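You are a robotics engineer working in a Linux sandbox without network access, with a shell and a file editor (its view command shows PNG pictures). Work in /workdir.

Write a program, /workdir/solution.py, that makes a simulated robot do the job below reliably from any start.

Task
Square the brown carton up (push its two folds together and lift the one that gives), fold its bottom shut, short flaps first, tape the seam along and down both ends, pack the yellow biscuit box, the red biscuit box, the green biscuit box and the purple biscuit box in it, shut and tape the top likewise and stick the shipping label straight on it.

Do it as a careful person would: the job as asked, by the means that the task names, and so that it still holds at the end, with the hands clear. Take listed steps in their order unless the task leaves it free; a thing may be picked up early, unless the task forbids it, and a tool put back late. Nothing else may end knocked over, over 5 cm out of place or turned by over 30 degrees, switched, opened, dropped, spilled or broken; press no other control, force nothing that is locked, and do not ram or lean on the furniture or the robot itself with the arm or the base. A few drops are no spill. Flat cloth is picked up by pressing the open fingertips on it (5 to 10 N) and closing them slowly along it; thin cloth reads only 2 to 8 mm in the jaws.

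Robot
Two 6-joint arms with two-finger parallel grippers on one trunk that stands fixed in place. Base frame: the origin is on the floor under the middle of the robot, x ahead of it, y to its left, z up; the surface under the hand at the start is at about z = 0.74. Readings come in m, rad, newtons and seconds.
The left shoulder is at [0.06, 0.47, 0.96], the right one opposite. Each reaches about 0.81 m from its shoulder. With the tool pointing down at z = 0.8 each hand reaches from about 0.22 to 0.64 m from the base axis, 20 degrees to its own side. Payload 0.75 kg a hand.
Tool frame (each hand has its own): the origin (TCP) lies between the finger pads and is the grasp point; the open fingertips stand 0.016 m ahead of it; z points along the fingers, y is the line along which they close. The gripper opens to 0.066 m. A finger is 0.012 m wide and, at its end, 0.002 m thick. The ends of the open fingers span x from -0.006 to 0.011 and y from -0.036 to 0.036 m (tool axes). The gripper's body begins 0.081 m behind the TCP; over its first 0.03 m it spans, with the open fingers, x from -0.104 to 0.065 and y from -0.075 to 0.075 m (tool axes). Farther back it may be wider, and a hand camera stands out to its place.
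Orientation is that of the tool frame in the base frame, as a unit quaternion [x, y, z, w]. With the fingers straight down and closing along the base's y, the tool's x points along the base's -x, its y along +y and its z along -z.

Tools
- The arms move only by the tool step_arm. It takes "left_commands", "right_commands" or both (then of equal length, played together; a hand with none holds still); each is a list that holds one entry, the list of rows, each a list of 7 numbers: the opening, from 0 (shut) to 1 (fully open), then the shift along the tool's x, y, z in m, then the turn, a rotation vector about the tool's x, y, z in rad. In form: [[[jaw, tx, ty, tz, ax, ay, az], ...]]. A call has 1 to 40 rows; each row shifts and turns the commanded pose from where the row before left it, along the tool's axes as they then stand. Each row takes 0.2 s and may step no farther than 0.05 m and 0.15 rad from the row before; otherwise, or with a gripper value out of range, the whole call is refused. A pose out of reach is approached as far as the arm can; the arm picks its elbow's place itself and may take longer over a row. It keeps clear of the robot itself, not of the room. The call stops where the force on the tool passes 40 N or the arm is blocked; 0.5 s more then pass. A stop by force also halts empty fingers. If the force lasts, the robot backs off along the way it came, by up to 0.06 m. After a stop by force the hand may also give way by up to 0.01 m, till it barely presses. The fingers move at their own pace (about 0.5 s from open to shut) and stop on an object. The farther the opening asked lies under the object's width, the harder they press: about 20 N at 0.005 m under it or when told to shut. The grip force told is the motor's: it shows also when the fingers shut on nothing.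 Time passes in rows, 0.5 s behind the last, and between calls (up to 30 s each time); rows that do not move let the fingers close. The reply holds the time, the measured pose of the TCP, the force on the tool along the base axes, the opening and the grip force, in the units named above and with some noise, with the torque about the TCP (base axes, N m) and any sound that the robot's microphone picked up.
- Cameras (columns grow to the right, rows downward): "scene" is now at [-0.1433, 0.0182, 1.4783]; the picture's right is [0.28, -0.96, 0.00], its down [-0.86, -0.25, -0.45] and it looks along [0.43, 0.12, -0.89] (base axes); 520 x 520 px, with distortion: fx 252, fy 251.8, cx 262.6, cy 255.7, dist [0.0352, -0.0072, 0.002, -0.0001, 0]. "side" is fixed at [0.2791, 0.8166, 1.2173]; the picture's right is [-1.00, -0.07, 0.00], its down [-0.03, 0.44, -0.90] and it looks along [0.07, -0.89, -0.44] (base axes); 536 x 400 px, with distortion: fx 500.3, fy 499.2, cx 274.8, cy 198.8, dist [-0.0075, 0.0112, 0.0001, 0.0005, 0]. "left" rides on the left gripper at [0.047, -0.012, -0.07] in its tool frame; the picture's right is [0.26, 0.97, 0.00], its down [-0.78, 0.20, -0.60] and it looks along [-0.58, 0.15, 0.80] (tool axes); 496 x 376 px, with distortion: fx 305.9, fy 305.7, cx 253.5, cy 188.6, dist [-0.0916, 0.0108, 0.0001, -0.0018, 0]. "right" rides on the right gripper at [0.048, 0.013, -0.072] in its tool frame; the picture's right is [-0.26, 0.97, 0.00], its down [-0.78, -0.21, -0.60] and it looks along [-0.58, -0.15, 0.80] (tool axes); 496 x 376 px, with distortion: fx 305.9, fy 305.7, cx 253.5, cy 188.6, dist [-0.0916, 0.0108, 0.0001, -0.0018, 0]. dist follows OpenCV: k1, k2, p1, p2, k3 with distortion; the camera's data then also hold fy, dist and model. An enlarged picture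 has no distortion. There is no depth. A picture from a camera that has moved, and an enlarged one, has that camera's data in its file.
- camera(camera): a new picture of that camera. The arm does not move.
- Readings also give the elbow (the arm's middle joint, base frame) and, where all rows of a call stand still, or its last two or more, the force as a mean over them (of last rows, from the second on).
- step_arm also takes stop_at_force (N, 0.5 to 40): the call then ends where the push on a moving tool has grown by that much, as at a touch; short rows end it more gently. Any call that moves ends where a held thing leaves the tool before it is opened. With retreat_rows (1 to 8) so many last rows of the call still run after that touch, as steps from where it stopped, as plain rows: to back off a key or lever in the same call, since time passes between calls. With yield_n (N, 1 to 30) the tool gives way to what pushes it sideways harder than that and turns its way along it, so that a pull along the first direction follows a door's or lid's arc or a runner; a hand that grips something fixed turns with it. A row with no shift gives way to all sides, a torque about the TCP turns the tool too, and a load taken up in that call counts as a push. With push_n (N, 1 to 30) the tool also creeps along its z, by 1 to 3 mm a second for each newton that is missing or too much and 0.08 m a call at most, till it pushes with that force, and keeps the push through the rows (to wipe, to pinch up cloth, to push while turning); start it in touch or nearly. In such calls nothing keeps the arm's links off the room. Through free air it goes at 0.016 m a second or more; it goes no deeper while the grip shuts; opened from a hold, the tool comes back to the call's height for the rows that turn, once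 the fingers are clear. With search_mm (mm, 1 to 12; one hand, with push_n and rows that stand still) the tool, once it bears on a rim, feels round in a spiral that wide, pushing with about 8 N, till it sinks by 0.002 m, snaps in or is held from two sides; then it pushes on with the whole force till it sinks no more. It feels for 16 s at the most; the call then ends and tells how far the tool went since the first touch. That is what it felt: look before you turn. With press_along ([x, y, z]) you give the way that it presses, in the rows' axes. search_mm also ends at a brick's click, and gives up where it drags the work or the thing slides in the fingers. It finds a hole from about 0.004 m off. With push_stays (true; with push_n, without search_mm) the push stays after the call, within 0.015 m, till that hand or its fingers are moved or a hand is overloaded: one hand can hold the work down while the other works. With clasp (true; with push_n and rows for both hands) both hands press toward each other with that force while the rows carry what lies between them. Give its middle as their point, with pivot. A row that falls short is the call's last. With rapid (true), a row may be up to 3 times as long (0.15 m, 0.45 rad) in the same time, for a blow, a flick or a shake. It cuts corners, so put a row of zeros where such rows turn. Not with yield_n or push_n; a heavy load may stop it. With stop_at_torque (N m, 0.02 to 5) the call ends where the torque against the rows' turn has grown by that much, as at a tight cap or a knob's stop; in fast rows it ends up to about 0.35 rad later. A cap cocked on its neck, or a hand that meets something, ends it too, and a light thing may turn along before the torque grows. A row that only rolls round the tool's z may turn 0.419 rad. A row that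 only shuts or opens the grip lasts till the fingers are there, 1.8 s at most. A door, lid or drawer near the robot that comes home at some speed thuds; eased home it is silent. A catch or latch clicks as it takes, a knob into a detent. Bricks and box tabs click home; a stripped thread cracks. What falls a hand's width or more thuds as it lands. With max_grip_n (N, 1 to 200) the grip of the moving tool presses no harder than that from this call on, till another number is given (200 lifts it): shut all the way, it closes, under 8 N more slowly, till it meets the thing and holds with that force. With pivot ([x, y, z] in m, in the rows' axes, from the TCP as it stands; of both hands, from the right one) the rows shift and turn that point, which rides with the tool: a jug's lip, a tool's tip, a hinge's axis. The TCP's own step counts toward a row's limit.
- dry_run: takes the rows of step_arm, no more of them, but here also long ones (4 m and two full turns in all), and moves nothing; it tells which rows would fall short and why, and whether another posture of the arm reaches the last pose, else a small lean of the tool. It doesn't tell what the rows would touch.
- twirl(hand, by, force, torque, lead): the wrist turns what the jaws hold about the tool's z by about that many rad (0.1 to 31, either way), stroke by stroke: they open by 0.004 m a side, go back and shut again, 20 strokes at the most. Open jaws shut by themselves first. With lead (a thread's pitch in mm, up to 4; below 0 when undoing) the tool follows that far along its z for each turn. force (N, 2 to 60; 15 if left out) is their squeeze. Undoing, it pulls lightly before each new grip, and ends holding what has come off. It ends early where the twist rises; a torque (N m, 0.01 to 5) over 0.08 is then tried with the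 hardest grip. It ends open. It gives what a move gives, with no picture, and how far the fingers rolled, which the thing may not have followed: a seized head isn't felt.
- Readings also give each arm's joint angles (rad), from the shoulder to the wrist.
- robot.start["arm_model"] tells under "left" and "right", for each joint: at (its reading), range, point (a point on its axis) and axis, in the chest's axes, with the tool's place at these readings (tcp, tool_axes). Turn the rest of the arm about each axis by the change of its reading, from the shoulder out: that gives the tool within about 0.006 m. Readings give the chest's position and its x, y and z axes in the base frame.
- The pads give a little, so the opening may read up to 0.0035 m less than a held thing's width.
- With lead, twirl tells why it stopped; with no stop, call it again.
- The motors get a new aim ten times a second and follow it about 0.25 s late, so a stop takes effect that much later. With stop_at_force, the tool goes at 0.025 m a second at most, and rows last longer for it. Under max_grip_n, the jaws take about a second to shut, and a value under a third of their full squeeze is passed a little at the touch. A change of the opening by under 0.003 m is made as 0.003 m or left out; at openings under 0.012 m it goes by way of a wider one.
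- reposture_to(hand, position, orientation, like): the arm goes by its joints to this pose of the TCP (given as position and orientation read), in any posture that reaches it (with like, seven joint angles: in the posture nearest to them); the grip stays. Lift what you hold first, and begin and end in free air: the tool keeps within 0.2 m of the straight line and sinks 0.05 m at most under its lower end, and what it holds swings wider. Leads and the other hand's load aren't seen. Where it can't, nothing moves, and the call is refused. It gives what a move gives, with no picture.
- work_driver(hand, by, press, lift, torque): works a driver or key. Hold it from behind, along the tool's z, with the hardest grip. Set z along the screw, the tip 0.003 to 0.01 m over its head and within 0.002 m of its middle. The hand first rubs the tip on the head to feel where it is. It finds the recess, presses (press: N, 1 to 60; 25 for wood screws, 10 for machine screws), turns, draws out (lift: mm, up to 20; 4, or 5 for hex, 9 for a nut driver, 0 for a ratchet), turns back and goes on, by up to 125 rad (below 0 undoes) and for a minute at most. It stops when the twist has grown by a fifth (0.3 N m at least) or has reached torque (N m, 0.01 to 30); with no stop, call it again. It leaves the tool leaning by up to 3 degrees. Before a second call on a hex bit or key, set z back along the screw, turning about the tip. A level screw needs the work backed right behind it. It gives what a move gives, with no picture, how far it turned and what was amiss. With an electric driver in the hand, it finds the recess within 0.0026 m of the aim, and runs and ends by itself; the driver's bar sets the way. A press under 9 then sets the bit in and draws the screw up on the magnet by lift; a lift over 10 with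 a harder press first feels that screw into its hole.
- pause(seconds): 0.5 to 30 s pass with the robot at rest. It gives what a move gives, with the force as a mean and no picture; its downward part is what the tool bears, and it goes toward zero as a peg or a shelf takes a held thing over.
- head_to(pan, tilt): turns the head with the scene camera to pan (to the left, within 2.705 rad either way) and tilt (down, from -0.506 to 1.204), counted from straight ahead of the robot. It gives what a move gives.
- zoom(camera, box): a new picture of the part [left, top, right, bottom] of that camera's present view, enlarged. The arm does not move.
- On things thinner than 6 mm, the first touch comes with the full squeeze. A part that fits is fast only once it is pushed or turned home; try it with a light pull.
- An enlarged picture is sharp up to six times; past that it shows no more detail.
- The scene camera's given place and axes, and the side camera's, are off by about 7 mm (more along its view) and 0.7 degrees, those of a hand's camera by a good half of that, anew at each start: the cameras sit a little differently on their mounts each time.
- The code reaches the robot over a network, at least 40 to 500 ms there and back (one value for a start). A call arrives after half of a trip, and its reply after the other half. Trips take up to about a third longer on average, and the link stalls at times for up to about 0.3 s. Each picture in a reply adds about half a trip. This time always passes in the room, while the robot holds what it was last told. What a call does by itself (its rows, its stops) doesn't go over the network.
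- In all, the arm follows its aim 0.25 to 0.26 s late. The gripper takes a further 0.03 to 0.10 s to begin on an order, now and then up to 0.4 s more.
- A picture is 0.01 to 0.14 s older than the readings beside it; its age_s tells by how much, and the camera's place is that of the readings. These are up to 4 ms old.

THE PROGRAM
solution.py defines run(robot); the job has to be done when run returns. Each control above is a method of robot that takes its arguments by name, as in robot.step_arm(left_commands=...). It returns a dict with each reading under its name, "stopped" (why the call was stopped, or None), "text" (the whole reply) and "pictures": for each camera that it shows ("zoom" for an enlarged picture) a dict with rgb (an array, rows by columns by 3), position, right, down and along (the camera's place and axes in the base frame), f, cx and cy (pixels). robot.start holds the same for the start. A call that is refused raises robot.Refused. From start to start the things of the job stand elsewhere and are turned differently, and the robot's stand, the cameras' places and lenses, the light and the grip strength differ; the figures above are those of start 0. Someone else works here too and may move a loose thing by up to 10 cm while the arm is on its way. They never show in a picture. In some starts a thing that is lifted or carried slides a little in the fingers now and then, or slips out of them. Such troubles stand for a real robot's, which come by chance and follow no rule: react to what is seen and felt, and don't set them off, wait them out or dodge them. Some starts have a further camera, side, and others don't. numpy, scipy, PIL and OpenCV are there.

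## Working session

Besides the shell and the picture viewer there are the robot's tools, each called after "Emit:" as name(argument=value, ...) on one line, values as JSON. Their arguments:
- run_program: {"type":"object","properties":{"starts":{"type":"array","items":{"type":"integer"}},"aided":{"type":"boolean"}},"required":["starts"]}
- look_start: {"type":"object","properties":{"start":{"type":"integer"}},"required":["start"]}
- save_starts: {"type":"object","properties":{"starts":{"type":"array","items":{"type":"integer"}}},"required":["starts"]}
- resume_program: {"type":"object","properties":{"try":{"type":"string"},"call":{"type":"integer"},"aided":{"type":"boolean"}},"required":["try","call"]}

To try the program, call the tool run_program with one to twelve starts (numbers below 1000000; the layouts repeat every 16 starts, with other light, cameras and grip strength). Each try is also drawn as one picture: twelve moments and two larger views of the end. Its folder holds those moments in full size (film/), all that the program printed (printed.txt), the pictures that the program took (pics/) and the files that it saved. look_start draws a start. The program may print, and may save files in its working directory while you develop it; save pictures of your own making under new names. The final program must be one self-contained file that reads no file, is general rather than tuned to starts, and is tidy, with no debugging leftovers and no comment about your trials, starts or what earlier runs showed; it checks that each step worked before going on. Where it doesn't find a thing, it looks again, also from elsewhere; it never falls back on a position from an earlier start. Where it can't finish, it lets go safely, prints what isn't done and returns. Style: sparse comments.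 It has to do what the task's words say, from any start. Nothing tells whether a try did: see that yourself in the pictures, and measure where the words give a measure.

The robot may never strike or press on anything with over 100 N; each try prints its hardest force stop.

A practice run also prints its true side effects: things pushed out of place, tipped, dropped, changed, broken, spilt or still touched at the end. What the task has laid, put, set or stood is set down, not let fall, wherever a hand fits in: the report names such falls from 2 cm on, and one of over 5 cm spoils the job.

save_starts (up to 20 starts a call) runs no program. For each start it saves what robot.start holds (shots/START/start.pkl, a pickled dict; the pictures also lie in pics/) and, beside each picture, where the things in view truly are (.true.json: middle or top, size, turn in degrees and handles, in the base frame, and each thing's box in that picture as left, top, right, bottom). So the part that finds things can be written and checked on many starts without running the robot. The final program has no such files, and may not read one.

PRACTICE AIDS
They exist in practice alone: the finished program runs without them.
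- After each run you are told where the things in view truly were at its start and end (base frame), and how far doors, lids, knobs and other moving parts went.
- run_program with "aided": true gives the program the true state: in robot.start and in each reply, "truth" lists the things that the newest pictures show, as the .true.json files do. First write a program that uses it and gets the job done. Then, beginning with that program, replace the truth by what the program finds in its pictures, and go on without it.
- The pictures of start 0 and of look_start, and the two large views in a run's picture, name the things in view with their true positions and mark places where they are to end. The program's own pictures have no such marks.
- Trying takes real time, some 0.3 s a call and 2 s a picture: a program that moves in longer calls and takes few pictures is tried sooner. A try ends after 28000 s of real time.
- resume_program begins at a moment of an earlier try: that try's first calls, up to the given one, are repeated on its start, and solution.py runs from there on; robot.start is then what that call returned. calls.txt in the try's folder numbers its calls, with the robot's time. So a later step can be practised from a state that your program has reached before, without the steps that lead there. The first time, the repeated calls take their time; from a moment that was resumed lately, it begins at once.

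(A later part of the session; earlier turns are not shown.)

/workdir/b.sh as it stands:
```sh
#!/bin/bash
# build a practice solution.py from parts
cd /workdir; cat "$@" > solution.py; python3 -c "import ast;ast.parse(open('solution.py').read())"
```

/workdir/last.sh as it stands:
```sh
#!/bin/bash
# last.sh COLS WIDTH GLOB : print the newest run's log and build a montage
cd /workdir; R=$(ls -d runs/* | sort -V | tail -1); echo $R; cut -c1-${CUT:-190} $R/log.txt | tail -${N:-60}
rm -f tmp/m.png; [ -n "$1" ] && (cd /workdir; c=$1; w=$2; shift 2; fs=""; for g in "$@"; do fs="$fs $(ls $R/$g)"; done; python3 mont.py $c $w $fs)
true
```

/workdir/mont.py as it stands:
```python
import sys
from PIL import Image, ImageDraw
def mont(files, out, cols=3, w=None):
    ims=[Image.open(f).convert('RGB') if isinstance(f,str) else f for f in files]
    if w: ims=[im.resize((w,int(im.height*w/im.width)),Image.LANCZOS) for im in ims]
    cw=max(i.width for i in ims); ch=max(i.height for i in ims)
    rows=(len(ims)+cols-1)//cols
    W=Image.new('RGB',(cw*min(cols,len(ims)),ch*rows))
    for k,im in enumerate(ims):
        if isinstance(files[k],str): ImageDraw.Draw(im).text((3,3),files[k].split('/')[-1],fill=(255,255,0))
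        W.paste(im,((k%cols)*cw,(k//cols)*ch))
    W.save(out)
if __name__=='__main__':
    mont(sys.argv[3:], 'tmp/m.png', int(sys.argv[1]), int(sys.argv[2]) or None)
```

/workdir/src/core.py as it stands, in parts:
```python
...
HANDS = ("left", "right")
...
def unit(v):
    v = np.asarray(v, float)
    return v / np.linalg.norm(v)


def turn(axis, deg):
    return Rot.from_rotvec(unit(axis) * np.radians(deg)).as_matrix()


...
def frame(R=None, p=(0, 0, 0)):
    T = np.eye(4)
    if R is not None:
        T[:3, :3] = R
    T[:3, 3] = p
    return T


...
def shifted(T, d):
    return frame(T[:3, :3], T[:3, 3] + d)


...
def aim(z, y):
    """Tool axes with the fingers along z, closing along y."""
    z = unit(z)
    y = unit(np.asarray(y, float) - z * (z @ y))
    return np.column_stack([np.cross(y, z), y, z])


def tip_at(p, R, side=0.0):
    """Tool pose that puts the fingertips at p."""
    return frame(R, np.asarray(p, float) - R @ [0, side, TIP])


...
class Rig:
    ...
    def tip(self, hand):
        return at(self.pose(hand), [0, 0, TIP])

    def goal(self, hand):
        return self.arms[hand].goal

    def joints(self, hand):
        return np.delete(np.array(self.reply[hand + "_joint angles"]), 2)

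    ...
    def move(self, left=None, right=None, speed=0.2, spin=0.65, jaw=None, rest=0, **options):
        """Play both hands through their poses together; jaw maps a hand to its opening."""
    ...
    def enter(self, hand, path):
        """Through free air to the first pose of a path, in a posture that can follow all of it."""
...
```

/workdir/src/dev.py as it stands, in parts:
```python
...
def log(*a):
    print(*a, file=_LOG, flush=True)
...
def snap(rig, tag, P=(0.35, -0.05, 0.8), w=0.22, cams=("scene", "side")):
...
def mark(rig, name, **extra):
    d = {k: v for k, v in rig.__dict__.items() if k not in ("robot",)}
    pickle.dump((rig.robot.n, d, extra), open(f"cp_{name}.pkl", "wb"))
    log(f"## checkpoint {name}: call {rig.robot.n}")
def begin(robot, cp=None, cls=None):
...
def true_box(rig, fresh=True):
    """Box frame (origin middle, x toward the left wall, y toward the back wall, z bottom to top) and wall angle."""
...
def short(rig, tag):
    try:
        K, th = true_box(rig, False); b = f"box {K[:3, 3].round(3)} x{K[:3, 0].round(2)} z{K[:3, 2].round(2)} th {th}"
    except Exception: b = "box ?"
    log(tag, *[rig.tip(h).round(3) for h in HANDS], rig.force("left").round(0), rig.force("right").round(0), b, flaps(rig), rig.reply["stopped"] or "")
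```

Emit:
resume_program(try="runs/018_start3", call=48, aided=true)

```text
start 3: the program ran to its end; ended at 88 s after 23 calls; force stops 0; side effects: none; picture: runs/024_start3/film.png
truly, at the start (base frame, m): brown carton middle [0.33, 0.002, 0.742], turned -90.0 degrees; yellow biscuit box middle [0.529, 0.051, 0.756], turned -179.0 degrees; brown carton inside top [0.29, 0.002, 0.811], turned -90.0 degrees; red biscuit box middle [0.515, -0.021, 0.756], turned -1.0 degrees; green biscuit box middle [0.515, -0.105, 0.756], turned 1.0 degrees; purple biscuit box middle [0.541, -0.204, 0.756], turned 139.0 degrees; shipping label middle [0.433, 0.2, 0.815], turned -90.0 degrees; brown carton back wall middle [0.33, -0.132, 0.75], turned to 178.0 degrees (shut 90.0, open 0.0); brown carton right wall middle [0.33, -0.165, 0.744], turned to 2.0 degrees (shut 90.0, open 0.0); brown carton back bottom flap middle [0.25, -0.132, 0.75], turned to 0.0 degrees (shut 90.0, open 0.0); brown carton back top flap middle [0.41, -0.132, 0.75], turned to 0.0 degrees (shut 90.0, open 0.0); brown carton right bottom flap middle [0.254, -0.165, 0.744], turned to -0.0 degrees (shut 90.0, open 0.0); brown carton right top flap middle [0.406, -0.165, 0.744], turned to -0.0 degrees (shut 90.0, open 0.0); brown carton left bottom flap middle [0.254, 0.035, 0.748], turned to 0.0 degrees (shut 90.0, open 0.0); brown carton front bottom flap middle [0.25, 0.002, 0.742], turned to 0.0 degrees (shut 90.0, open 0.0); red tape gun middle [0.383, -0.327, 0.769], turned 0.0 degrees
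truly, at the end (base frame, m): brown carton middle [0.247, -0.033, 0.854], turned -87.0 degrees; yellow biscuit box middle [0.529, 0.051, 0.756], turned -179.0 degrees; brown carton inside top [0.316, -0.029, 0.894], turned -87.0 degrees; red biscuit box middle [0.515, -0.021, 0.756], turned -1.0 degrees; green biscuit box middle [0.515, -0.105, 0.756], turned 1.0 degrees; purple biscuit box middle [0.541, -0.204, 0.756], turned 139.0 degrees; shipping label middle [0.433, 0.2, 0.815], turned -90.0 degrees; brown carton right bottom flap middle [0.321, -0.135, 0.93], turned to -0.3 degrees (shut 90.0, open 0.0); brown carton left bottom flap middle [0.311, 0.069, 0.93], turned to -0.3 degrees (shut 90.0, open 0.0); brown carton right wall middle [0.321, -0.135, 0.854], turned to 86.5 degrees (shut 90.0, open 0.0); brown carton back bottom flap middle [0.385, -0.033, 0.934], turned to -0.0 degrees (shut 90.0, open 0.0); brown carton left wall middle [0.311, 0.069, 0.854], turned to 86.5 degrees (shut 90.0, open 0.0); brown carton front bottom flap middle [0.247, -0.033, 0.934], turned to 0.9 degrees (shut 90.0, open 0.0); brown carton back wall middle [0.385, -0.033, 0.854], turned to 93.5 degrees (shut 90.0, open 0.0); brown carton right top flap middle [0.321, -0.135, 0.778], turned to -0.0 degrees (shut 90.0, open 0.0); brown carton left top flap middle [0.311, 0.068, 0.778], turned to 1.3 degrees (shut 90.0, open 0.0)
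truly, parts that move: brown carton back wall turns from 90 (shut) to 0 (open) degrees: 178 at the start, 88.5 to 178 on the way, 93.5 at the end; brown carton right wall turns from 90 (shut) to 0 (open) degrees: 2 at the start, 2 to 91.5 on the way, 86.5 at the end; brown carton back bottom flap turns from 90 (shut) to 0 (open) degrees: 0 at the start, 0 to 0 on the way, -0 at the end; brown carton back top flap turns from 90 (shut) to 0 (open) degrees: 0 at the start, -0.2 to 0 on the way, -0.2 at the end; brown carton right bottom flap turns from 90 (shut) to 0 (open) degrees: -0 at the start, -1.6 to -0 on the way, -0.3 at the end; brown carton right top flap turns from 90 (shut) to 0 (open) degrees: -0 at the start, -0 to -0 on the way, -0 at the end; brown carton left bottom flap turns from 90 (shut) to 0 (open) degrees: 0 at the start, -2.3 to 1.3 on the way, -0.3 at the end; brown carton front bottom flap turns from 90 (shut) to 0 (open) degrees: 0 at the start, 0 to 1 on the way, 0.9 at the end
```

```bash
cd /workdir && CUT=260 N=40 ./last.sh 3 500 's*side.png' 's*scene.png'
```

```text
runs/024_start3
0 [0.31  0.264 0.972] [ 0.34  -0.004  0.909] [ 0. -1. -1.] [ 1.  2. -3.] box [0.337 0.012 0.811] x[0.07 1.   0.  ] z[ 1.   -0.07  0.  ] th 80.7 bb=-0 lb=-0 rb=-0 bt=-0 lt=1 rt=-0 
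(np.float64(0.0594286177074439), array([ 1.6014,  0.0953,  2.0705, -0.9456,  1.1619,  2.013 ]))
[ 1.6    0.087  2.084 -0.955  1.15   2.016]
(np.float64(0.19265854480147038), array([ 1.6326,  0.28  ,  1.8053, -0.8653,  1.3239,  2.0485]))
[ 1.63   0.288  1.803 -0.88   1.323  2.061]
near [0.218 0.122 0.862] [ 0.203 -0.081  0.862] [-1. -1.  3.] [ 0.  9. -4.] box [0.337 0.012 0.81 ] x[0.07 1.   0.  ] z[ 1.   -0.07  0.  ] th 80.7 bb=-0 fb=1 lb=-0 rb=-0 lt=1 rt=-0 
in [0.254 0.118 0.831] [ 0.24  -0.083  0.831] [-2.  6.  4.] [-2.  2.  2.] box [0.339 0.011 0.81 ] x[0.06 1.   0.  ] z[ 1.   -0.06 -0.  ] th 80.5 bb=-0 fb=1 lb=-0 rb=-0 lt=1 rt=-0 
grip t=75.4 l tip [0.2525 0.1119 0.8319] err mm [-2.  -7.1  1.2] deg [-0.5 -0.1 -1.6] F [1.  1.9 1.1] o 0.0027 24.9 
grip t=75.4 r tip [ 0.2397 -0.0816  0.8306] err mm [-0.4  1.3  0.5] deg [ 0.3 -0.3  0.8] F [ 0.  -0.7  0.9] o 0.0027 25.4 
grip [0.252 0.112 0.832] [ 0.24  -0.082  0.831] [1. 2. 1.] [ 0. -1.  1.] box [0.338 0.006 0.812] x[0.06 1.   0.  ] z[ 1.   -0.06 -0.  ] th 91.4 bb=-0 fb=1 lb=-2 rb=-1 bt=-0 lt=1 rt=-0 
half [0.271 0.099 0.97 ] [ 0.264 -0.106  0.975] [-6.  7. -2.] [-5. -8. -3.] box [ 0.323 -0.01   0.898] x[ 0.04  1.   -0.04] z[ 0.74 -0.05 -0.67] th 90.0 bb=-0 fb=1 lb=0 rb=-1 lt=1 rt=-0 
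turned [0.331 0.072 0.953] [ 0.332 -0.132  0.956] [-14.  13.  -2.] [-11. -10.  -1.] box [ 0.314 -0.032  0.865] x[-0.04  1.   -0.03] z[-0.02 -0.03 -1.  ] th 88.2 bb=-0 fb=1 lb=1 rb=-2 lt=1 rt=-0 
down [0.331 0.072 0.945] [ 0.334 -0.133  0.945] [ 12. -11.   7.] [ 2. -2.  4.] box [ 0.316 -0.033  0.856] x[-0.04  1.   -0.01] z[-0.01 -0.01 -1.  ] th 87.5 bb=-0 fb=1 lb=-0 rb=-0 lt=1 rt=-0 
## checkpoint held: call 67
free [0.331 0.071 0.945] [ 0.334 -0.134  0.944] [ 6. -5.  1.] [0. 0. 0.] box [ 0.316 -0.033  0.854] x[-0.05  1.    0.  ] z[-0.  0. -1.] th 86.5 bb=-0 fb=1 lb=-0 rb=-0 lt=1 rt=-0 
## checkpoint stood: call 71
```

View /workdir/tmp/m.png

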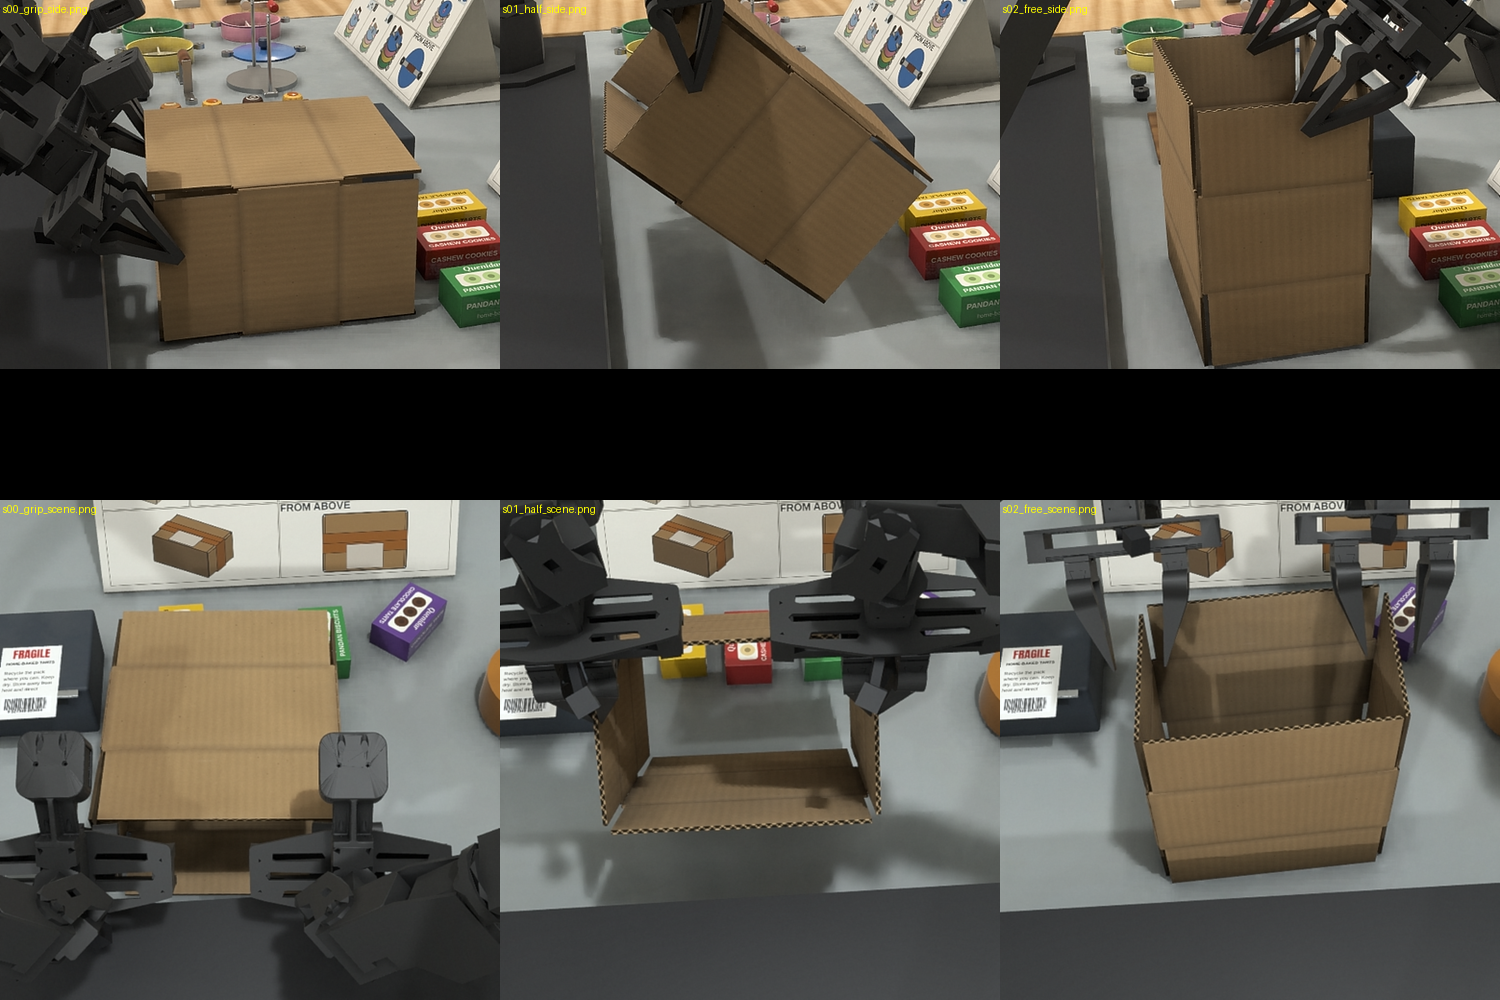

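```bash
cd /workdir
cat > src/exp.py <<'EOF'
def level(K):
    """Frame at the hinge plane: y along the length toward the left, z up."""
    y = K[:3, 0] * np.sign(K[1, 0]); y = unit([y[0], y[1], 0])
    return frame(np.column_stack([np.cross(y, Z), y, Z]), K[:3, 3] + 0.0455 * Z)
def run(robot):
    rig, e = begin(robot, "024_start3/cp_stood.pkl")
    K, th = true_box(rig); short(rig, "0")
    C = level(K)
    def fold(s, a, r=0.05):
        R = aim([0, -s * 0.45, -1], [0, 1, 0])
        return C @ tip_at([0, s * (0.1015 - r * np.sin(np.radians(a))), -0.0035 + r * np.cos(np.radians(a))], R)
    rig.move(shifted(rig.goal("left"), [0, 0.0, 0.06]), shifted(rig.goal("right"), [0, -0.0, 0.06]))
    rig.move(jaw={"left": 0, "right": 0})
    for h, sg in zip(HANDS, (1, -1)):
        rig.enter(h, [shifted(fold(sg, -30), [0, sg * 0.01, 0.06]), fold(sg, 0), fold(sg, 140)]); log(rig.joints(h))
    rig.move(fold(1, -30), fold(-1, -30))
    def arc(a0, a1):
        A = np.linspace(a0, a1, 1 + int(abs(a1 - a0) / 10 + 0.99))
        rig.move([fold(1, a) for a in A], [fold(-1, a) for a in A], speed=0.08, rest=1); true_box(rig); short(rig, a1)
    arc(-30, 45); arc(45, 90); arc(90, 0); arc(0, 115); arc(115, 0); arc(0, 140)
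    snap(rig, "short", P=(0.31, -0.03, 0.87))
    arc(140, 60)
    rig.move(shifted(rig.goal("left"), [0, 0.05, 0.1]), shifted(rig.goal("right"), [0, -0.05, 0.1]), speed=0.1, rest=1); true_box(rig); short(rig, "rel")
    snap(rig, "shortrel", P=(0.31, -0.03, 0.87))
    rig.robot.pause(seconds=20); true_box(rig); short(rig, "later")
    mark(rig, "short")
EOF
./b.sh src/core.py src/dev.py src/exp.py
```

```text
(no output)
```

Emit:
resume_program(try="runs/024_start3", call=71, aided=true)

```text
start 3: the program crashed; ended at 88 s after 1 calls; force stops 0; side effects: none; picture: runs/025_start3/film.png
truly, at the start (base frame, m): brown carton middle [0.33, 0.002, 0.742], turned -90.0 degrees; yellow biscuit box middle [0.529, 0.051, 0.756], turned -179.0 degrees; brown carton inside top [0.29, 0.002, 0.811], turned -90.0 degrees; red biscuit box middle [0.515, -0.021, 0.756], turned -1.0 degrees; green biscuit box middle [0.515, -0.105, 0.756], turned 1.0 degrees; purple biscuit box middle [0.541, -0.204, 0.756], turned 139.0 degrees; shipping label middle [0.433, 0.2, 0.815], turned -90.0 degrees; brown carton back wall middle [0.33, -0.132, 0.75], turned to 178.0 degrees (shut 90.0, open 0.0); brown carton right wall middle [0.33, -0.165, 0.744], turned to 2.0 degrees (shut 90.0, open 0.0); brown carton back bottom flap middle [0.25, -0.132, 0.75], turned to 0.0 degrees (shut 90.0, open 0.0); brown carton back top flap middle [0.41, -0.132, 0.75], turned to 0.0 degrees (shut 90.0, open 0.0); brown carton right bottom flap middle [0.254, -0.165, 0.744], turned to -0.0 degrees (shut 90.0, open 0.0); brown carton right top flap middle [0.406, -0.165, 0.744], turned to -0.0 degrees (shut 90.0, open 0.0); brown carton left bottom flap middle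 [0.254, 0.035, 0.748], turned to 0.0 degrees (shut 90.0, open 0.0); brown carton front bottom flap middle [0.25, 0.002, 0.742], turned to 0.0 degrees (shut 90.0, open 0.0); red tape gun middle [0.383, -0.327, 0.769], turned 0.0 degrees
truly, at the end (base frame, m): brown carton middle [0.247, -0.033, 0.854], turned -87.0 degrees; yellow biscuit box middle [0.529, 0.051, 0.756], turned -179.0 degrees; brown carton inside top [0.316, -0.029, 0.894], turned -87.0 degrees; red biscuit box middle [0.515, -0.021, 0.756], turned -1.0 degrees; green biscuit box middle [0.515, -0.105, 0.756], turned 1.0 degrees; purple biscuit box middle [0.541, -0.204, 0.756], turned 139.0 degrees; shipping label middle [0.433, 0.2, 0.815], turned -90.0 degrees; brown carton right bottom flap middle [0.321, -0.135, 0.93], turned to -0.3 degrees (shut 90.0, open 0.0); brown carton left bottom flap middle [0.311, 0.069, 0.93], turned to -0.3 degrees (shut 90.0, open 0.0); brown carton right wall middle [0.321, -0.135, 0.854], turned to 86.5 degrees (shut 90.0, open 0.0); brown carton back bottom flap middle [0.385, -0.033, 0.934], turned to -0.0 degrees (shut 90.0, open 0.0); brown carton left wall middle [0.311, 0.069, 0.854], turned to 86.5 degrees (shut 90.0, open 0.0); brown carton front bottom flap middle [0.247, -0.033, 0.934], turned to 0.9 degrees (shut 90.0, open 0.0); brown carton back wall middle [0.385, -0.033, 0.854], turned to 93.5 degrees (shut 90.0, open 0.0); brown carton right top flap middle [0.321, -0.135, 0.778], turned to -0.0 degrees (shut 90.0, open 0.0); brown carton left top flap middle [0.311, 0.068, 0.778], turned to 1.3 degrees (shut 90.0, open 0.0)
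truly, parts that move: brown carton back wall turns from 90 (shut) to 0 (open) degrees: 178 at the start, 88.5 to 178 on the way, 93.5 at the end; brown carton right wall turns from 90 (shut) to 0 (open) degrees: 2 at the start, 2 to 91.5 on the way, 86.5 at the end; brown carton back bottom flap turns from 90 (shut) to 0 (open) degrees: 0 at the start, 0 to 0 on the way, -0 at the end; brown carton back top flap turns from 90 (shut) to 0 (open) degrees: 0 at the start, -0.2 to 0 on the way, -0.2 at the end; brown carton right bottom flap turns from 90 (shut) to 0 (open) degrees: -0 at the start, -1.6 to -0 on the way, -0.3 at the end; brown carton right top flap turns from 90 (shut) to 0 (open) degrees: -0 at the start, -0 to -0 on the way, -0 at the end; brown carton left bottom flap turns from 90 (shut) to 0 (open) degrees: 0 at the start, -2.3 to 1.3 on the way, -0.3 at the end; brown carton front bottom flap turns from 90 (shut) to 0 (open) degrees: 0 at the start, 0 to 1 on the way, 0.9 at the end
Traceback (most recent call last):
  File "solution.py", line 401, in run
    rig.move(shifted(rig.goal("left"), [0, 0.0, 0.06]), shifted(rig.goal("right"), [0, -0.0, 0.06]))
    ~~~~~~~~^^^^^^^^^^^^^^^^^^^^^^^^^^^^^^^^^^^^^^^^^^^^^^^^^^^^^^^^^^^^^^^^^^^^^^^^^^^^^^^^^^^^^^^^
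  File "solution.py", line 252, in move
    raise Failed(f"the {h} hand cannot reach {np.round(T[:3, 3], 2)}")
<run_path>.Failed: the left hand cannot reach [0.34 0.07 0.99]
```

```bash
cd /workdir && CUT=260 N=40 ./last.sh 4 400 's*side.png' 's*scene.png'
```

```text
runs/025_start3
0 [0.331 0.071 0.945] [ 0.334 -0.134  0.944] [ 6. -5.  1.] [0. 0. 0.] box [ 0.316 -0.033  0.854] x[-0.05  1.    0.  ] z[-0.  0. -1.] th 86.5 bb=-0 fb=1 lb=-0 rb=-0 lt=1 rt=-0 ls: cannot access 'runs/025_start3/s*side.png': No such file or directory
ls: cannot access 'runs/025_start3/s*scene.png': No such file or directory
Traceback (most recent call last):
  File "/workdir/mont.py", line 14, in <module>
    mont(sys.argv[3:], 'tmp/m.png', int(sys.argv[1]), int(sys.argv[2]) or None)
    ~~~~^^^^^^^^^^^^^^^^^^^^^^^^^^^^^^^^^^^^^^^^^^^^^^^^^^^^^^^^^^^^^^^^^^^^^^^
  File "/workdir/mont.py", line 6, in mont
    cw=max(i.width for i in ims); ch=max(i.height for i in ims)
ValueError: max() iterable argument is empty
```

View /workdir/tmp/m.png

```text
The path /workdir/tmp/m.png does not exist. Please provide a valid path.
```

```bash
cd /workdir && python3 - <<'EOF'
s=open('src/exp.py').read()
s=s.replace('''rig.move(shifted(rig.goal("left"), [0, 0.0, 0.06]), shifted(rig.goal("right"), [0, -0.0, 0.06]))''','''rig.move(*[tip_at(rig.tip(h) + [-0.01, 0, 0.05], aim(-Z, Y)) for h in HANDS])''')
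open('src/exp.py','w').write(s)
EOF
./b.sh src/core.py src/dev.py src/exp.py
```

```text
(no output)
```

Emit:
resume_program(try="runs/024_start3", call=71, aided=true)

```text
start 3: the program ran to its end; ended at 141 s after 28 calls; force stops 0; side effects: none; picture: runs/026_start3/film.png
truly, at the start (base frame, m): brown carton middle [0.33, 0.002, 0.742], turned -90.0 degrees; yellow biscuit box middle [0.529, 0.051, 0.756], turned -179.0 degrees; brown carton inside top [0.29, 0.002, 0.811], turned -90.0 degrees; red biscuit box middle [0.515, -0.021, 0.756], turned -1.0 degrees; green biscuit box middle [0.515, -0.105, 0.756], turned 1.0 degrees; purple biscuit box middle [0.541, -0.204, 0.756], turned 139.0 degrees; shipping label middle [0.433, 0.2, 0.815], turned -90.0 degrees; brown carton back wall middle [0.33, -0.132, 0.75], turned to 178.0 degrees (shut 90.0, open 0.0); brown carton right wall middle [0.33, -0.165, 0.744], turned to 2.0 degrees (shut 90.0, open 0.0); brown carton back bottom flap middle [0.25, -0.132, 0.75], turned to 0.0 degrees (shut 90.0, open 0.0); brown carton back top flap middle [0.41, -0.132, 0.75], turned to 0.0 degrees (shut 90.0, open 0.0); brown carton right bottom flap middle [0.254, -0.165, 0.744], turned to -0.0 degrees (shut 90.0, open 0.0); brown carton right top flap middle [0.406, -0.165, 0.744], turned to -0.0 degrees (shut 90.0, open 0.0); brown carton left bottom flap middle [0.254, 0.035, 0.748], turned to 0.0 degrees (shut 90.0, open 0.0); brown carton front bottom flap middle [0.25, 0.002, 0.742], turned to 0.0 degrees (shut 90.0, open 0.0); red tape gun middle [0.383, -0.327, 0.769], turned 0.0 degrees
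truly, at the end (base frame, m): brown carton middle [0.247, -0.036, 0.854], turned -87.0 degrees; yellow biscuit box middle [0.529, 0.051, 0.756], turned -179.0 degrees; brown carton inside top [0.316, -0.032, 0.894], turned -87.0 degrees; red biscuit box middle [0.515, -0.021, 0.756], turned -1.0 degrees; green biscuit box middle [0.515, -0.105, 0.756], turned 1.0 degrees; purple biscuit box middle [0.541, -0.204, 0.756], turned 139.0 degrees; shipping label middle [0.433, 0.2, 0.815], turned -90.0 degrees; brown carton right bottom flap middle [0.322, -0.104, 0.907], turned to 71.4 degrees (shut 90.0, open 0.0); brown carton left bottom flap middle [0.311, 0.034, 0.908], turned to 69.9 degrees (shut 90.0, open 0.0); brown carton front bottom flap middle [0.246, -0.036, 0.934], turned to -1.5 degrees (shut 90.0, open 0.0); brown carton back bottom flap middle [0.387, -0.034, 0.934], turned to -1.5 degrees (shut 90.0, open 0.0); brown carton right wall middle [0.323, -0.137, 0.854], turned to 87.2 degrees (shut 90.0, open 0.0); brown carton left wall middle [0.311, 0.067, 0.854], turned to 87.2 degrees (shut 90.0, open 0.0); brown carton back wall middle [0.386, -0.034, 0.854], turned to 92.8 degrees (shut 90.0, open 0.0); brown carton right top flap middle [0.323, -0.137, 0.778], turned to -0.0 degrees (shut 90.0, open 0.0); brown carton left top flap middle [0.311, 0.066, 0.778], turned to 1.3 degrees (shut 90.0, open 0.0)
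truly, parts that move: brown carton back wall turns from 90 (shut) to 0 (open) degrees: 178 at the start, 92.8 to 178 on the way, 92.8 at the end; brown carton right wall turns from 90 (shut) to 0 (open) degrees: 2 at the start, 2 to 87.2 on the way, 87.2 at the end; brown carton back bottom flap turns from 90 (shut) to 0 (open) degrees: 0 at the start, -1.5 to 0 on the way, -1.5 at the end; brown carton back top flap turns from 90 (shut) to 0 (open) degrees: 0 at the start, 0 to 0 on the way, 0 at the end; brown carton right bottom flap turns from 90 (shut) to 0 (open) degrees: -0 at the start, -0.3 to 131.1 on the way, 71.4 at the end; brown carton right top flap turns from 90 (shut) to 0 (open) degrees: -0 at the start, -0 to -0 on the way, -0 at the end; brown carton left bottom flap turns from 90 (shut) to 0 (open) degrees: 0 at the start, -0.3 to 129 on the way, 69.9 at the end; brown carton front bottom flap turns from 90 (shut) to 0 (open) degrees: 0 at the start, -1.5 to 0.9 on the way, -1.5 at the end
```

```bash
cd /workdir && CUT=260 N=40 ./last.sh 4 400 's*side.png' 's*scene.png'
```

```text
runs/026_start3
0 [0.331 0.071 0.945] [ 0.334 -0.134  0.944] [ 6. -5.  1.] [0. 0. 0.] box [ 0.316 -0.033  0.854] x[-0.05  1.    0.  ] z[-0.  0. -1.] th 86.5 bb=-0 fb=1 lb=-0 rb=-0 lt=1 rt=-0 
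[0.848 0.052 1.721 0.298 1.045 0.794]
[ 0.674 -0.049  1.841  0.375  1.114  0.503]
45 [0.316 0.039 0.93 ] [ 0.324 -0.104  0.935] [-4.  9.  2.] [ -3. -10.   1.] box [ 0.32  -0.034  0.854] x[-0.06  1.    0.  ] z[-0.  0. -1.] th 86.3 bb=-0 fb=0 lb=41 rb=42 lt=1 rt=-0 
90 [0.316 0.02  0.899] [ 0.322 -0.086  0.903] [0. 1. 6.] [ 2. -1.  8.] box [ 0.32  -0.035  0.854] x[-0.06  1.    0.  ] z[-0.  0. -1.] th 87.1 bb=-1 fb=-1 lb=84 rb=86 lt=1 rt=-0 
0 [0.309 0.069 0.946] [ 0.318 -0.136  0.946] [ 4. -7. -0.] [ 5.  6. -1.] box [ 0.316 -0.035  0.854] x[-0.06  1.   -0.  ] z[-0. -0. -1.] th 86.6 bb=-1 fb=-1 lb=42 rb=43 lt=1 rt=-0 
115 [0.313 0.02  0.879] [ 0.318 -0.086  0.881] [ 0. -2.  6.] [-0.  2.  6.] box [ 0.317 -0.035  0.854] x[-0.06  1.    0.  ] z[-0.  0. -1.] th 87.2 bb=-2 fb=-2 lb=108 rb=112 lt=1 rt=-0 
0 [0.31  0.068 0.946] [ 0.318 -0.135  0.947] [ 6. -8.  0.] [ 6.  6. -1.] box [ 0.316 -0.035  0.854] x[-0.06  1.    0.  ] z[-0.  0. -1.] th 87.0 bb=-2 fb=-2 lb=56 rb=58 lt=1 rt=-0 
140 [0.31  0.03  0.864] [ 0.317 -0.094  0.866] [  5. -10.  -1.] [3. 8. 8.] box [ 0.317 -0.035  0.854] x[-0.06  1.    0.  ] z[ 0.  0. -1.] th 87.2 bb=-2 fb=-2 lb=129 rb=131 lt=1 rt=-0 
60 [0.311 0.028 0.917] [ 0.318 -0.091  0.922] [ 2. -4. -3.] [ 0.  1. -5.] box [ 0.317 -0.035  0.854] x[-0.06  1.    0.  ] z[ 0.  0. -1.] th 87.2 bb=-2 fb=-2 lb=70 rb=71 lt=1 rt=-0 
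rel [0.313 0.078 1.02 ] [ 0.315 -0.141  1.023] [-1. -1. -4.] [ 1.  1. -5.] box [ 0.317 -0.035  0.854] x[-0.06  1.    0.  ] z[ 0.  0. -1.] th 87.2 bb=-2 fb=-2 lb=70 rb=71 lt=1 rt=-0 
later [0.313 0.078 1.02 ] [ 0.315 -0.141  1.023] [-1. -1. -4.] [ 1.  1. -5.] box [ 0.317 -0.035  0.854] x[-0.06  1.    0.  ] z[ 0.  0. -1.] th 87.2 bb=-2 fb=-2 lb=70 rb=71 lt=1 rt=-0 
## checkpoint short: call 99
```

View /workdir/tmp/m.png

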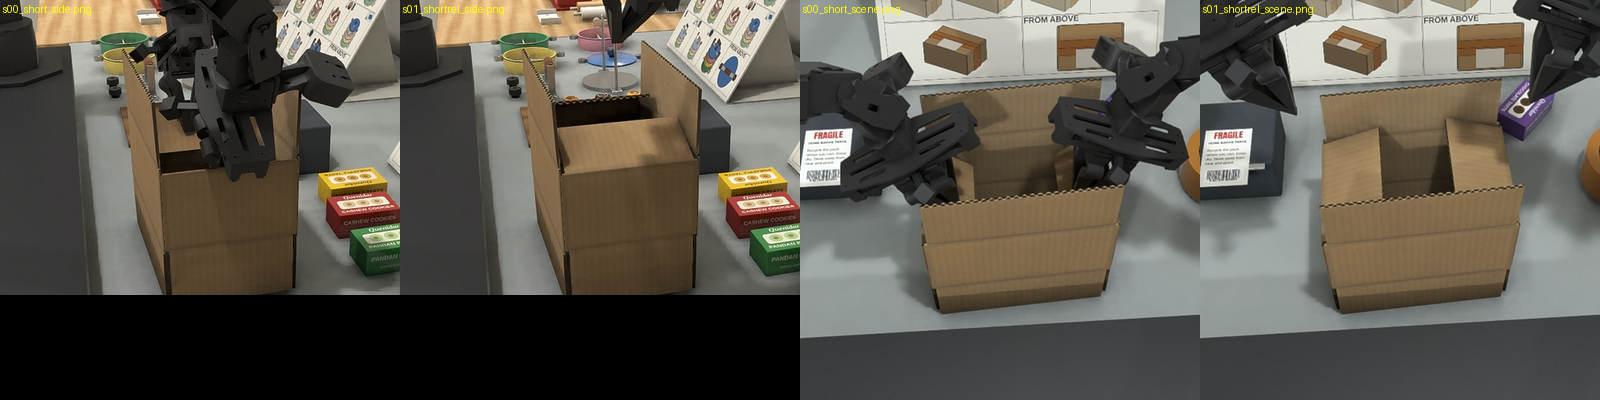

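```bash
cd /workdir
cat >> src/dev.py <<'EOF'
def level(K):
    """Frame at the hinge plane: y along the length toward the left, z up."""
    y = K[:3, 0] * np.sign(K[1, 0]); y = unit([y[0], y[1], 0])
    return frame(np.column_stack([np.cross(y, Z), y, Z]), K[:3, 3] + 0.0455 * Z)
def run(robot):
    try:
        go(robot)
    except Failed as e:
        import traceback; log("FAILED", e, [f.lineno for f in traceback.extract_tb(e.__traceback__)], traceback.extract_tb(e.__traceback__)[1].line)
EOF
cat > src/exp.py <<'EOF'
def go(robot):
    rig, e = begin(robot, "026_start3/cp_short.pkl")
    K, th = true_box(rig); short(rig, "0")
    C = level(K)
    def fold(s, a, r=0.05):
        R = aim([0, -s * 0.4, -1], [s, 0, 0])
        R = R if R[1, 0] * s < 0 else R @ turn(Z, 180)
        return C @ tip_at([s * (0.0685 - r * np.sin(np.radians(a))), s * 0.05, 0.003 + r * np.cos(np.radians(a))], R)
    for h, sg in zip(HANDS, (1, -1)):
        rig.enter(h, [shifted(fold(sg, -25), [0, sg * 0.01, 0.06]), fold(sg, 0), fold(sg, 90)]); log(rig.joints(h))
    rig.move(fold(1, -25), fold(-1, -25))
    def arc(a0, a1):
        A = np.linspace(a0, a1, 1 + int(abs(a1 - a0) / 10 + 0.99))
        rig.move([fold(1, a) for a in A], [fold(-1, a) for a in A], speed=0.08, rest=1); true_box(rig); short(rig, a1)
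    arc(-25, 10); arc(10, 25); arc(25, 45); arc(45, 70); arc(70, 90); arc(90, 97)
    snap(rig, "long", P=(0.31, -0.03, 0.87))
    mark(rig, "held")
    arc(97, 30)
    rig.move(shifted(rig.goal("left"), [0, 0.05, 0.1]), shifted(rig.goal("right"), [0, -0.05, 0.1]), speed=0.1, rest=1); true_box(rig); short(rig, "rel")
    snap(rig, "longrel", P=(0.31, -0.03, 0.87))
    mark(rig, "long")
EOF
./b.sh src/core.py src/dev.py src/exp.py
```

```text
(no output)
```

Emit:
resume_program(try="runs/026_start3", call=99, aided=true)

```text
start 3: the program ran to its end; ended at 165 s after 24 calls; force stops 2, the hardest at 43 N; side effects: none; picture: runs/027_start3/film.png
truly, at the start (base frame, m): brown carton middle [0.33, 0.002, 0.742], turned -90.0 degrees; yellow biscuit box middle [0.529, 0.051, 0.756], turned -179.0 degrees; brown carton inside top [0.29, 0.002, 0.811], turned -90.0 degrees; red biscuit box middle [0.515, -0.021, 0.756], turned -1.0 degrees; green biscuit box middle [0.515, -0.105, 0.756], turned 1.0 degrees; purple biscuit box middle [0.541, -0.204, 0.756], turned 139.0 degrees; shipping label middle [0.433, 0.2, 0.815], turned -90.0 degrees; brown carton back wall middle [0.33, -0.132, 0.75], turned to 178.0 degrees (shut 90.0, open 0.0); brown carton right wall middle [0.33, -0.165, 0.744], turned to 2.0 degrees (shut 90.0, open 0.0); brown carton back bottom flap middle [0.25, -0.132, 0.75], turned to 0.0 degrees (shut 90.0, open 0.0); brown carton back top flap middle [0.41, -0.132, 0.75], turned to 0.0 degrees (shut 90.0, open 0.0); brown carton right bottom flap middle [0.254, -0.165, 0.744], turned to -0.0 degrees (shut 90.0, open 0.0); brown carton right top flap middle [0.406, -0.165, 0.744], turned to -0.0 degrees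 (shut 90.0, open 0.0); brown carton left bottom flap middle [0.254, 0.035, 0.748], turned to 0.0 degrees (shut 90.0, open 0.0); brown carton front bottom flap middle [0.25, 0.002, 0.742], turned to 0.0 degrees (shut 90.0, open 0.0); red tape gun middle [0.383, -0.327, 0.769], turned 0.0 degrees
truly, at the end (base frame, m): brown carton middle [0.275, -0.087, 0.854], turned -38.0 degrees; yellow biscuit box middle [0.529, 0.051, 0.756], turned -179.0 degrees; brown carton inside top [0.318, -0.032, 0.894], turned -38.0 degrees; red biscuit box middle [0.515, -0.021, 0.756], turned -1.0 degrees; green biscuit box middle [0.515, -0.105, 0.756], turned 1.0 degrees; purple biscuit box middle [0.541, -0.204, 0.756], turned 139.0 degrees; shipping label middle [0.433, 0.2, 0.815], turned -90.0 degrees; brown carton front bottom flap middle [0.276, -0.086, 0.934], turned to 1.2 degrees (shut 90.0, open 0.0); brown carton back bottom flap middle [0.365, 0.018, 0.934], turned to 1.3 degrees (shut 90.0, open 0.0); brown carton left bottom flap middle [0.265, 0.008, 0.908], turned to 69.8 degrees (shut 90.0, open 0.0); brown carton right bottom flap middle [0.376, -0.076, 0.907], turned to 71.3 degrees (shut 90.0, open 0.0); brown carton back wall middle [0.365, 0.019, 0.854], turned to 92.7 degrees (shut 90.0, open 0.0); brown carton left wall middle [0.24, 0.029, 0.854], turned to 87.3 degrees (shut 90.0, open 0.0); brown carton right wall middle [0.401, -0.097, 0.854], turned to 87.3 degrees (shut 90.0, open 0.0); brown carton front top flap middle [0.276, -0.086, 0.774], turned to 1.3 degrees (shut 90.0, open 0.0); brown carton back top flap middle [0.365, 0.018, 0.774], turned to 1.8 degrees (shut 90.0, open 0.0)
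truly, parts that move: brown carton back wall turns from 90 (shut) to 0 (open) degrees: 178 at the start, 90.1 to 178 on the way, 92.7 at the end; brown carton right wall turns from 90 (shut) to 0 (open) degrees: 2 at the start, 2 to 89.9 on the way, 87.3 at the end; brown carton back bottom flap turns from 90 (shut) to 0 (open) degrees: 0 at the start, -1.5 to 9.8 on the way, 1.3 at the end; brown carton back top flap turns from 90 (shut) to 0 (open) degrees: 0 at the start, 0 to 3.9 on the way, 1.8 at the end; brown carton right bottom flap turns from 90 (shut) to 0 (open) degrees: -0 at the start, -0.3 to 131.1 on the way, 71.3 at the end; brown carton right top flap turns from 90 (shut) to 0 (open) degrees: -0 at the start, -0 to -0 on the way, -0 at the end; brown carton left bottom flap turns from 90 (shut) to 0 (open) degrees: 0 at the start, -0.3 to 129 on the way, 69.8 at the end; brown carton front bottom flap turns from 90 (shut) to 0 (open) degrees: 0 at the start, -1.5 to 9.8 on the way, 1.2 at the end
```

```bash
cd /workdir && CUT=260 N=40 ./last.sh 4 400 's*side.png' 's*scene.png'
```

```text
runs/027_start3
0 [0.313 0.078 1.02 ] [ 0.315 -0.141  1.023] [-1. -1. -4.] [ 1.  1. -5.] box [ 0.317 -0.035  0.854] x[-0.06  1.    0.  ] z[ 0.  0. -1.] th 87.2 bb=-2 fb=-2 lb=70 rb=71 lt=1 rt=-0 
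[0.815 0.492 1.047 0.246 1.319 2.417]
[ 1.033 -0.066  1.817  0.23   1.07   2.468]
10 [0.385 0.027 0.95 ] [ 0.253 -0.088  0.953] [11. -7.  1.] [-8. -8.  1.] box [ 0.32  -0.032  0.854] x[-0.15  0.99 -0.  ] z[-0. -0. -1.] th 88.5 bb=5 fb=5 lb=70 rb=72 bt=0 ft=0 
25 [0.381 0.032 0.95 ] [ 0.264 -0.086  0.952] [12. -4.  2.] [-10.  -9.   2.] box [ 0.324 -0.03   0.854] x[-0.18  0.98 -0.  ] z[-0. -0. -1.] th 89.8 bb=9 fb=9 lb=70 rb=72 bt=1 ft=-0 
45 [0.383 0.037 0.95 ] [ 0.272 -0.082  0.95 ] [15.  0.  8.] [-15. -14.  14.] box [ 0.329 -0.027  0.854] x[-0.23  0.97  0.  ] z[-0. -0. -1.] th 89.8 bb=9 fb=9 lb=70 rb=72 bt=2 ft=-2 the left hand fell short
70 [0.387 0.041 0.951] [ 0.275 -0.081  0.95 ] [-2.  5. -0.] [ 1. -0.  3.] box [ 0.332 -0.025  0.854] x[-0.25  0.97  0.  ] z[-0. -0. -1.] th 89.8 bb=8 fb=9 lb=71 rb=71 bt=4 ft=-3 stopped in row 4 (right hand): the force on the tool passed its limit at 40 N (the
90 [0.401 0.042 0.947] [ 0.281 -0.072  0.924] [20.  8. 32.] [-14.  -6.  24.] box [ 0.347 -0.022  0.851] x[-0.26  0.96 -0.  ] z[-0.01 -0.   -1.  ] th 89.9 bb=10 fb=10 lb=71 rb=72 ft=-14 rt=-0 the left hand fell short
97 [0.404 0.043 0.948] [ 0.28  -0.071  0.922] [-0.  1.  3.] [1. 2. 0.] box [ 0.352 -0.022  0.854] x[-0.38  0.92  0.  ] z[-0.  0. -1.] th 88.3 bb=4 fb=4 lb=71 rb=71 ft=-1 rt=-0 stopped in row 2 (left hand): the force on the tool passed its limit at 43 N (the re
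## checkpoint held: call 117
30 [0.364 0.026 0.941] [ 0.274 -0.092  0.943] [-5. 11. -2.] [ 6.  6. -2.] box [ 0.334 -0.051  0.855] x[-0.66  0.75  0.01] z[-0.01 -0.   -1.  ] th 89.4 bb=8 fb=7 lb=70 rb=72 bt=1 ft=1 
rel [0.355 0.067 1.043] [ 0.275 -0.139  1.045] [ 0. -1. -4.] [-1.  1. -6.] box [ 0.32  -0.034  0.854] x[-0.79  0.61  0.  ] z[-0. -0. -1.] th 87.3 bb=1 fb=1 lb=70 rb=71 bt=2 ft=1 
## checkpoint long: call 123
```

View /workdir/tmp/m.png

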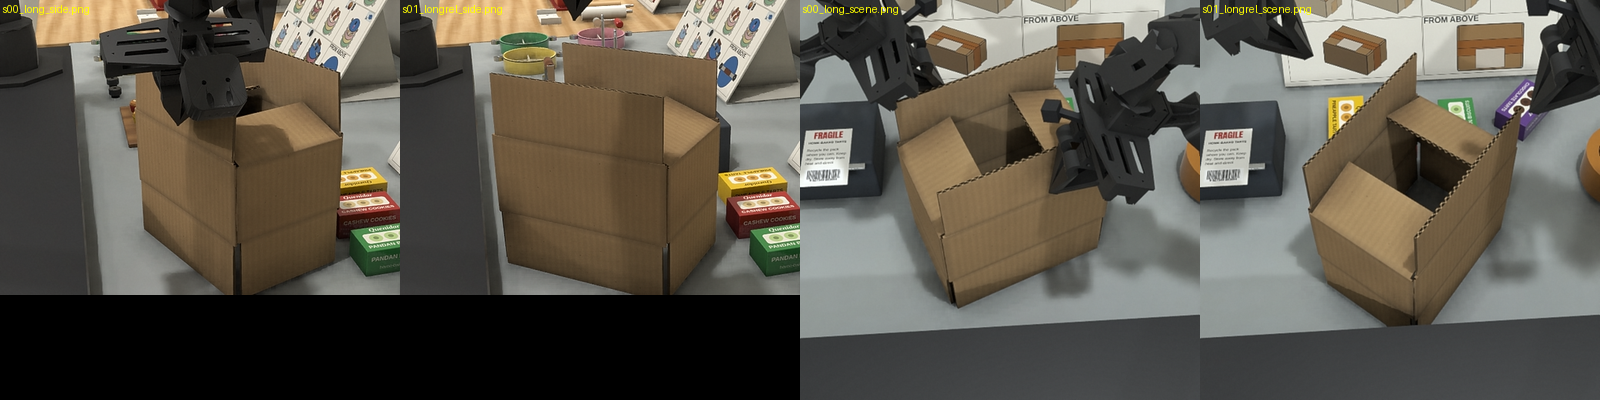

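```bash
cd /workdir
cat > src/exp.py <<'EOF'
def go(robot):
    rig, e = begin(robot, "024_start3/cp_stood.pkl")
    K, th = true_box(rig); short(rig, "0")
    C = level(K)
    rig.move(*[tip_at(rig.tip(h) + [-0.01, 0, 0.05], aim(-Z, Y)) for h in HANDS])
    rig.move(left=shifted(rig.goal("left"), [0, 0.12, 0.03]), jaw={"left": 0, "right": 0})
    def lf(a, r=0.055):
        R = aim([0, 0.3, -1], [0, 1, 0])
        return C @ tip_at([-(0.0685 + 0.005 * np.cos(np.radians(a)) - r * np.sin(np.radians(a))), 0, 0.003 + r * np.cos(np.radians(a))], R)
    def sf(a, r=0.05):
        R = aim([0, 0.45, -1], [0, 1, 0])
        return C @ tip_at([0, -(0.1015 - r * np.sin(np.radians(a))), -0.0035 + r * np.cos(np.radians(a))], R)
    def arc(f, a0, a1):
        rig.move(right=[f(a) for a in np.linspace(a0, a1, 1 + int(abs(a1 - a0) / 10 + 0.99))], speed=0.08, rest=1); true_box(rig); short(rig, a1)
    rig.move(right=[shifted(lf(-25), 0.05 * Z), lf(-25)])
    arc(lf, -25, 20); arc(lf, 20, 40); arc(lf, 40, 60); arc(lf, 60, 0)
    arc(lf, 0, 60); rig.robot.pause(seconds=25); arc(lf, 60, 0)
    C = level(true_box(rig)[0])
    rig.move(right=[shifted(lf(0), 0.05 * Z), shifted(sf(-25), 0.05 * Z), sf(-25)])
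    arc(sf, -25, 30); arc(sf, 30, 60)
    snap(rig, "a", P=(0.31, -0.03, 0.87))
EOF
./b.sh src/core.py src/dev.py src/exp.py
```

```text
(no output)
```

Emit:
resume_program(try="runs/024_start3", call=71, aided=true)

```text
start 3: the program ran to its end; ended at 138 s after 25 calls; force stops 0; side effects: parcel right bottom is still touched; picture: runs/028_start3/film.png
truly, at the start (base frame, m): brown carton middle [0.33, 0.002, 0.742], turned -90.0 degrees; yellow biscuit box middle [0.529, 0.051, 0.756], turned -179.0 degrees; brown carton inside top [0.29, 0.002, 0.811], turned -90.0 degrees; red biscuit box middle [0.515, -0.021, 0.756], turned -1.0 degrees; green biscuit box middle [0.515, -0.105, 0.756], turned 1.0 degrees; purple biscuit box middle [0.541, -0.204, 0.756], turned 139.0 degrees; shipping label middle [0.433, 0.2, 0.815], turned -90.0 degrees; brown carton back wall middle [0.33, -0.132, 0.75], turned to 178.0 degrees (shut 90.0, open 0.0); brown carton right wall middle [0.33, -0.165, 0.744], turned to 2.0 degrees (shut 90.0, open 0.0); brown carton back bottom flap middle [0.25, -0.132, 0.75], turned to 0.0 degrees (shut 90.0, open 0.0); brown carton back top flap middle [0.41, -0.132, 0.75], turned to 0.0 degrees (shut 90.0, open 0.0); brown carton right bottom flap middle [0.254, -0.165, 0.744], turned to -0.0 degrees (shut 90.0, open 0.0); brown carton right top flap middle [0.406, -0.165, 0.744], turned to -0.0 degrees (shut 90.0, open 0.0); brown carton left bottom flap middle [0.254, 0.035, 0.748], turned to 0.0 degrees (shut 90.0, open 0.0); brown carton front bottom flap middle [0.25, 0.002, 0.742], turned to 0.0 degrees (shut 90.0, open 0.0); red tape gun middle [0.383, -0.327, 0.769], turned 0.0 degrees
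truly, at the end (base frame, m): brown carton middle [0.303, 0.02, 0.854], turned -77.0 degrees; yellow biscuit box middle [0.529, 0.051, 0.756], turned -179.0 degrees; brown carton inside top [0.37, 0.035, 0.894], turned -77.0 degrees; red biscuit box middle [0.515, -0.021, 0.756], turned -1.0 degrees; green biscuit box middle [0.515, -0.105, 0.756], turned 1.0 degrees; purple biscuit box middle [0.541, -0.204, 0.756], turned 139.0 degrees; shipping label middle [0.433, 0.2, 0.815], turned -90.0 degrees; brown carton right bottom flap middle [0.394, -0.078, 0.93], turned to 1.5 degrees (shut 90.0, open 0.0); brown carton right wall middle [0.394, -0.079, 0.854], turned to 76.8 degrees (shut 90.0, open 0.0); brown carton back bottom flap middle [0.441, 0.02, 0.934], turned to -0.0 degrees (shut 90.0, open 0.0); brown carton front bottom flap middle [0.303, 0.02, 0.934], turned to 1.5 degrees (shut 90.0, open 0.0); brown carton left bottom flap middle [0.35, 0.119, 0.93], turned to -0.3 degrees (shut 90.0, open 0.0); brown carton back wall middle [0.441, 0.02, 0.854], turned to 103.2 degrees (shut 90.0, open 0.0); brown carton right top flap middle [0.394, -0.079, 0.778], turned to -0.0 degrees (shut 90.0, open 0.0); brown carton back top flap middle [0.441, 0.02, 0.774], turned to 0.7 degrees (shut 90.0, open 0.0); brown carton left wall middle [0.35, 0.119, 0.854], turned to 76.8 degrees (shut 90.0, open 0.0)
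truly, parts that move: brown carton back wall turns from 90 (shut) to 0 (open) degrees: 178 at the start, 93.5 to 178 on the way, 103.2 at the end; brown carton right wall turns from 90 (shut) to 0 (open) degrees: 2 at the start, 2 to 86.5 on the way, 76.8 at the end; brown carton back bottom flap turns from 90 (shut) to 0 (open) degrees: 0 at the start, -0.1 to 0 on the way, -0 at the end; brown carton back top flap turns from 90 (shut) to 0 (open) degrees: 0 at the start, 0 to 0.7 on the way, 0.7 at the end; brown carton right bottom flap turns from 90 (shut) to 0 (open) degrees: -0 at the start, -0.3 to 1.5 on the way, 1.5 at the end; brown carton right top flap turns from 90 (shut) to 0 (open) degrees: -0 at the start, -0 to -0 on the way, -0 at the end; brown carton left bottom flap turns from 90 (shut) to 0 (open) degrees: 0 at the start, -0.3 to 0 on the way, -0.3 at the end; brown carton front bottom flap turns from 90 (shut) to 0 (open) degrees: 0 at the start, 0 to 1.6 on the way, 1.5 at the end
```

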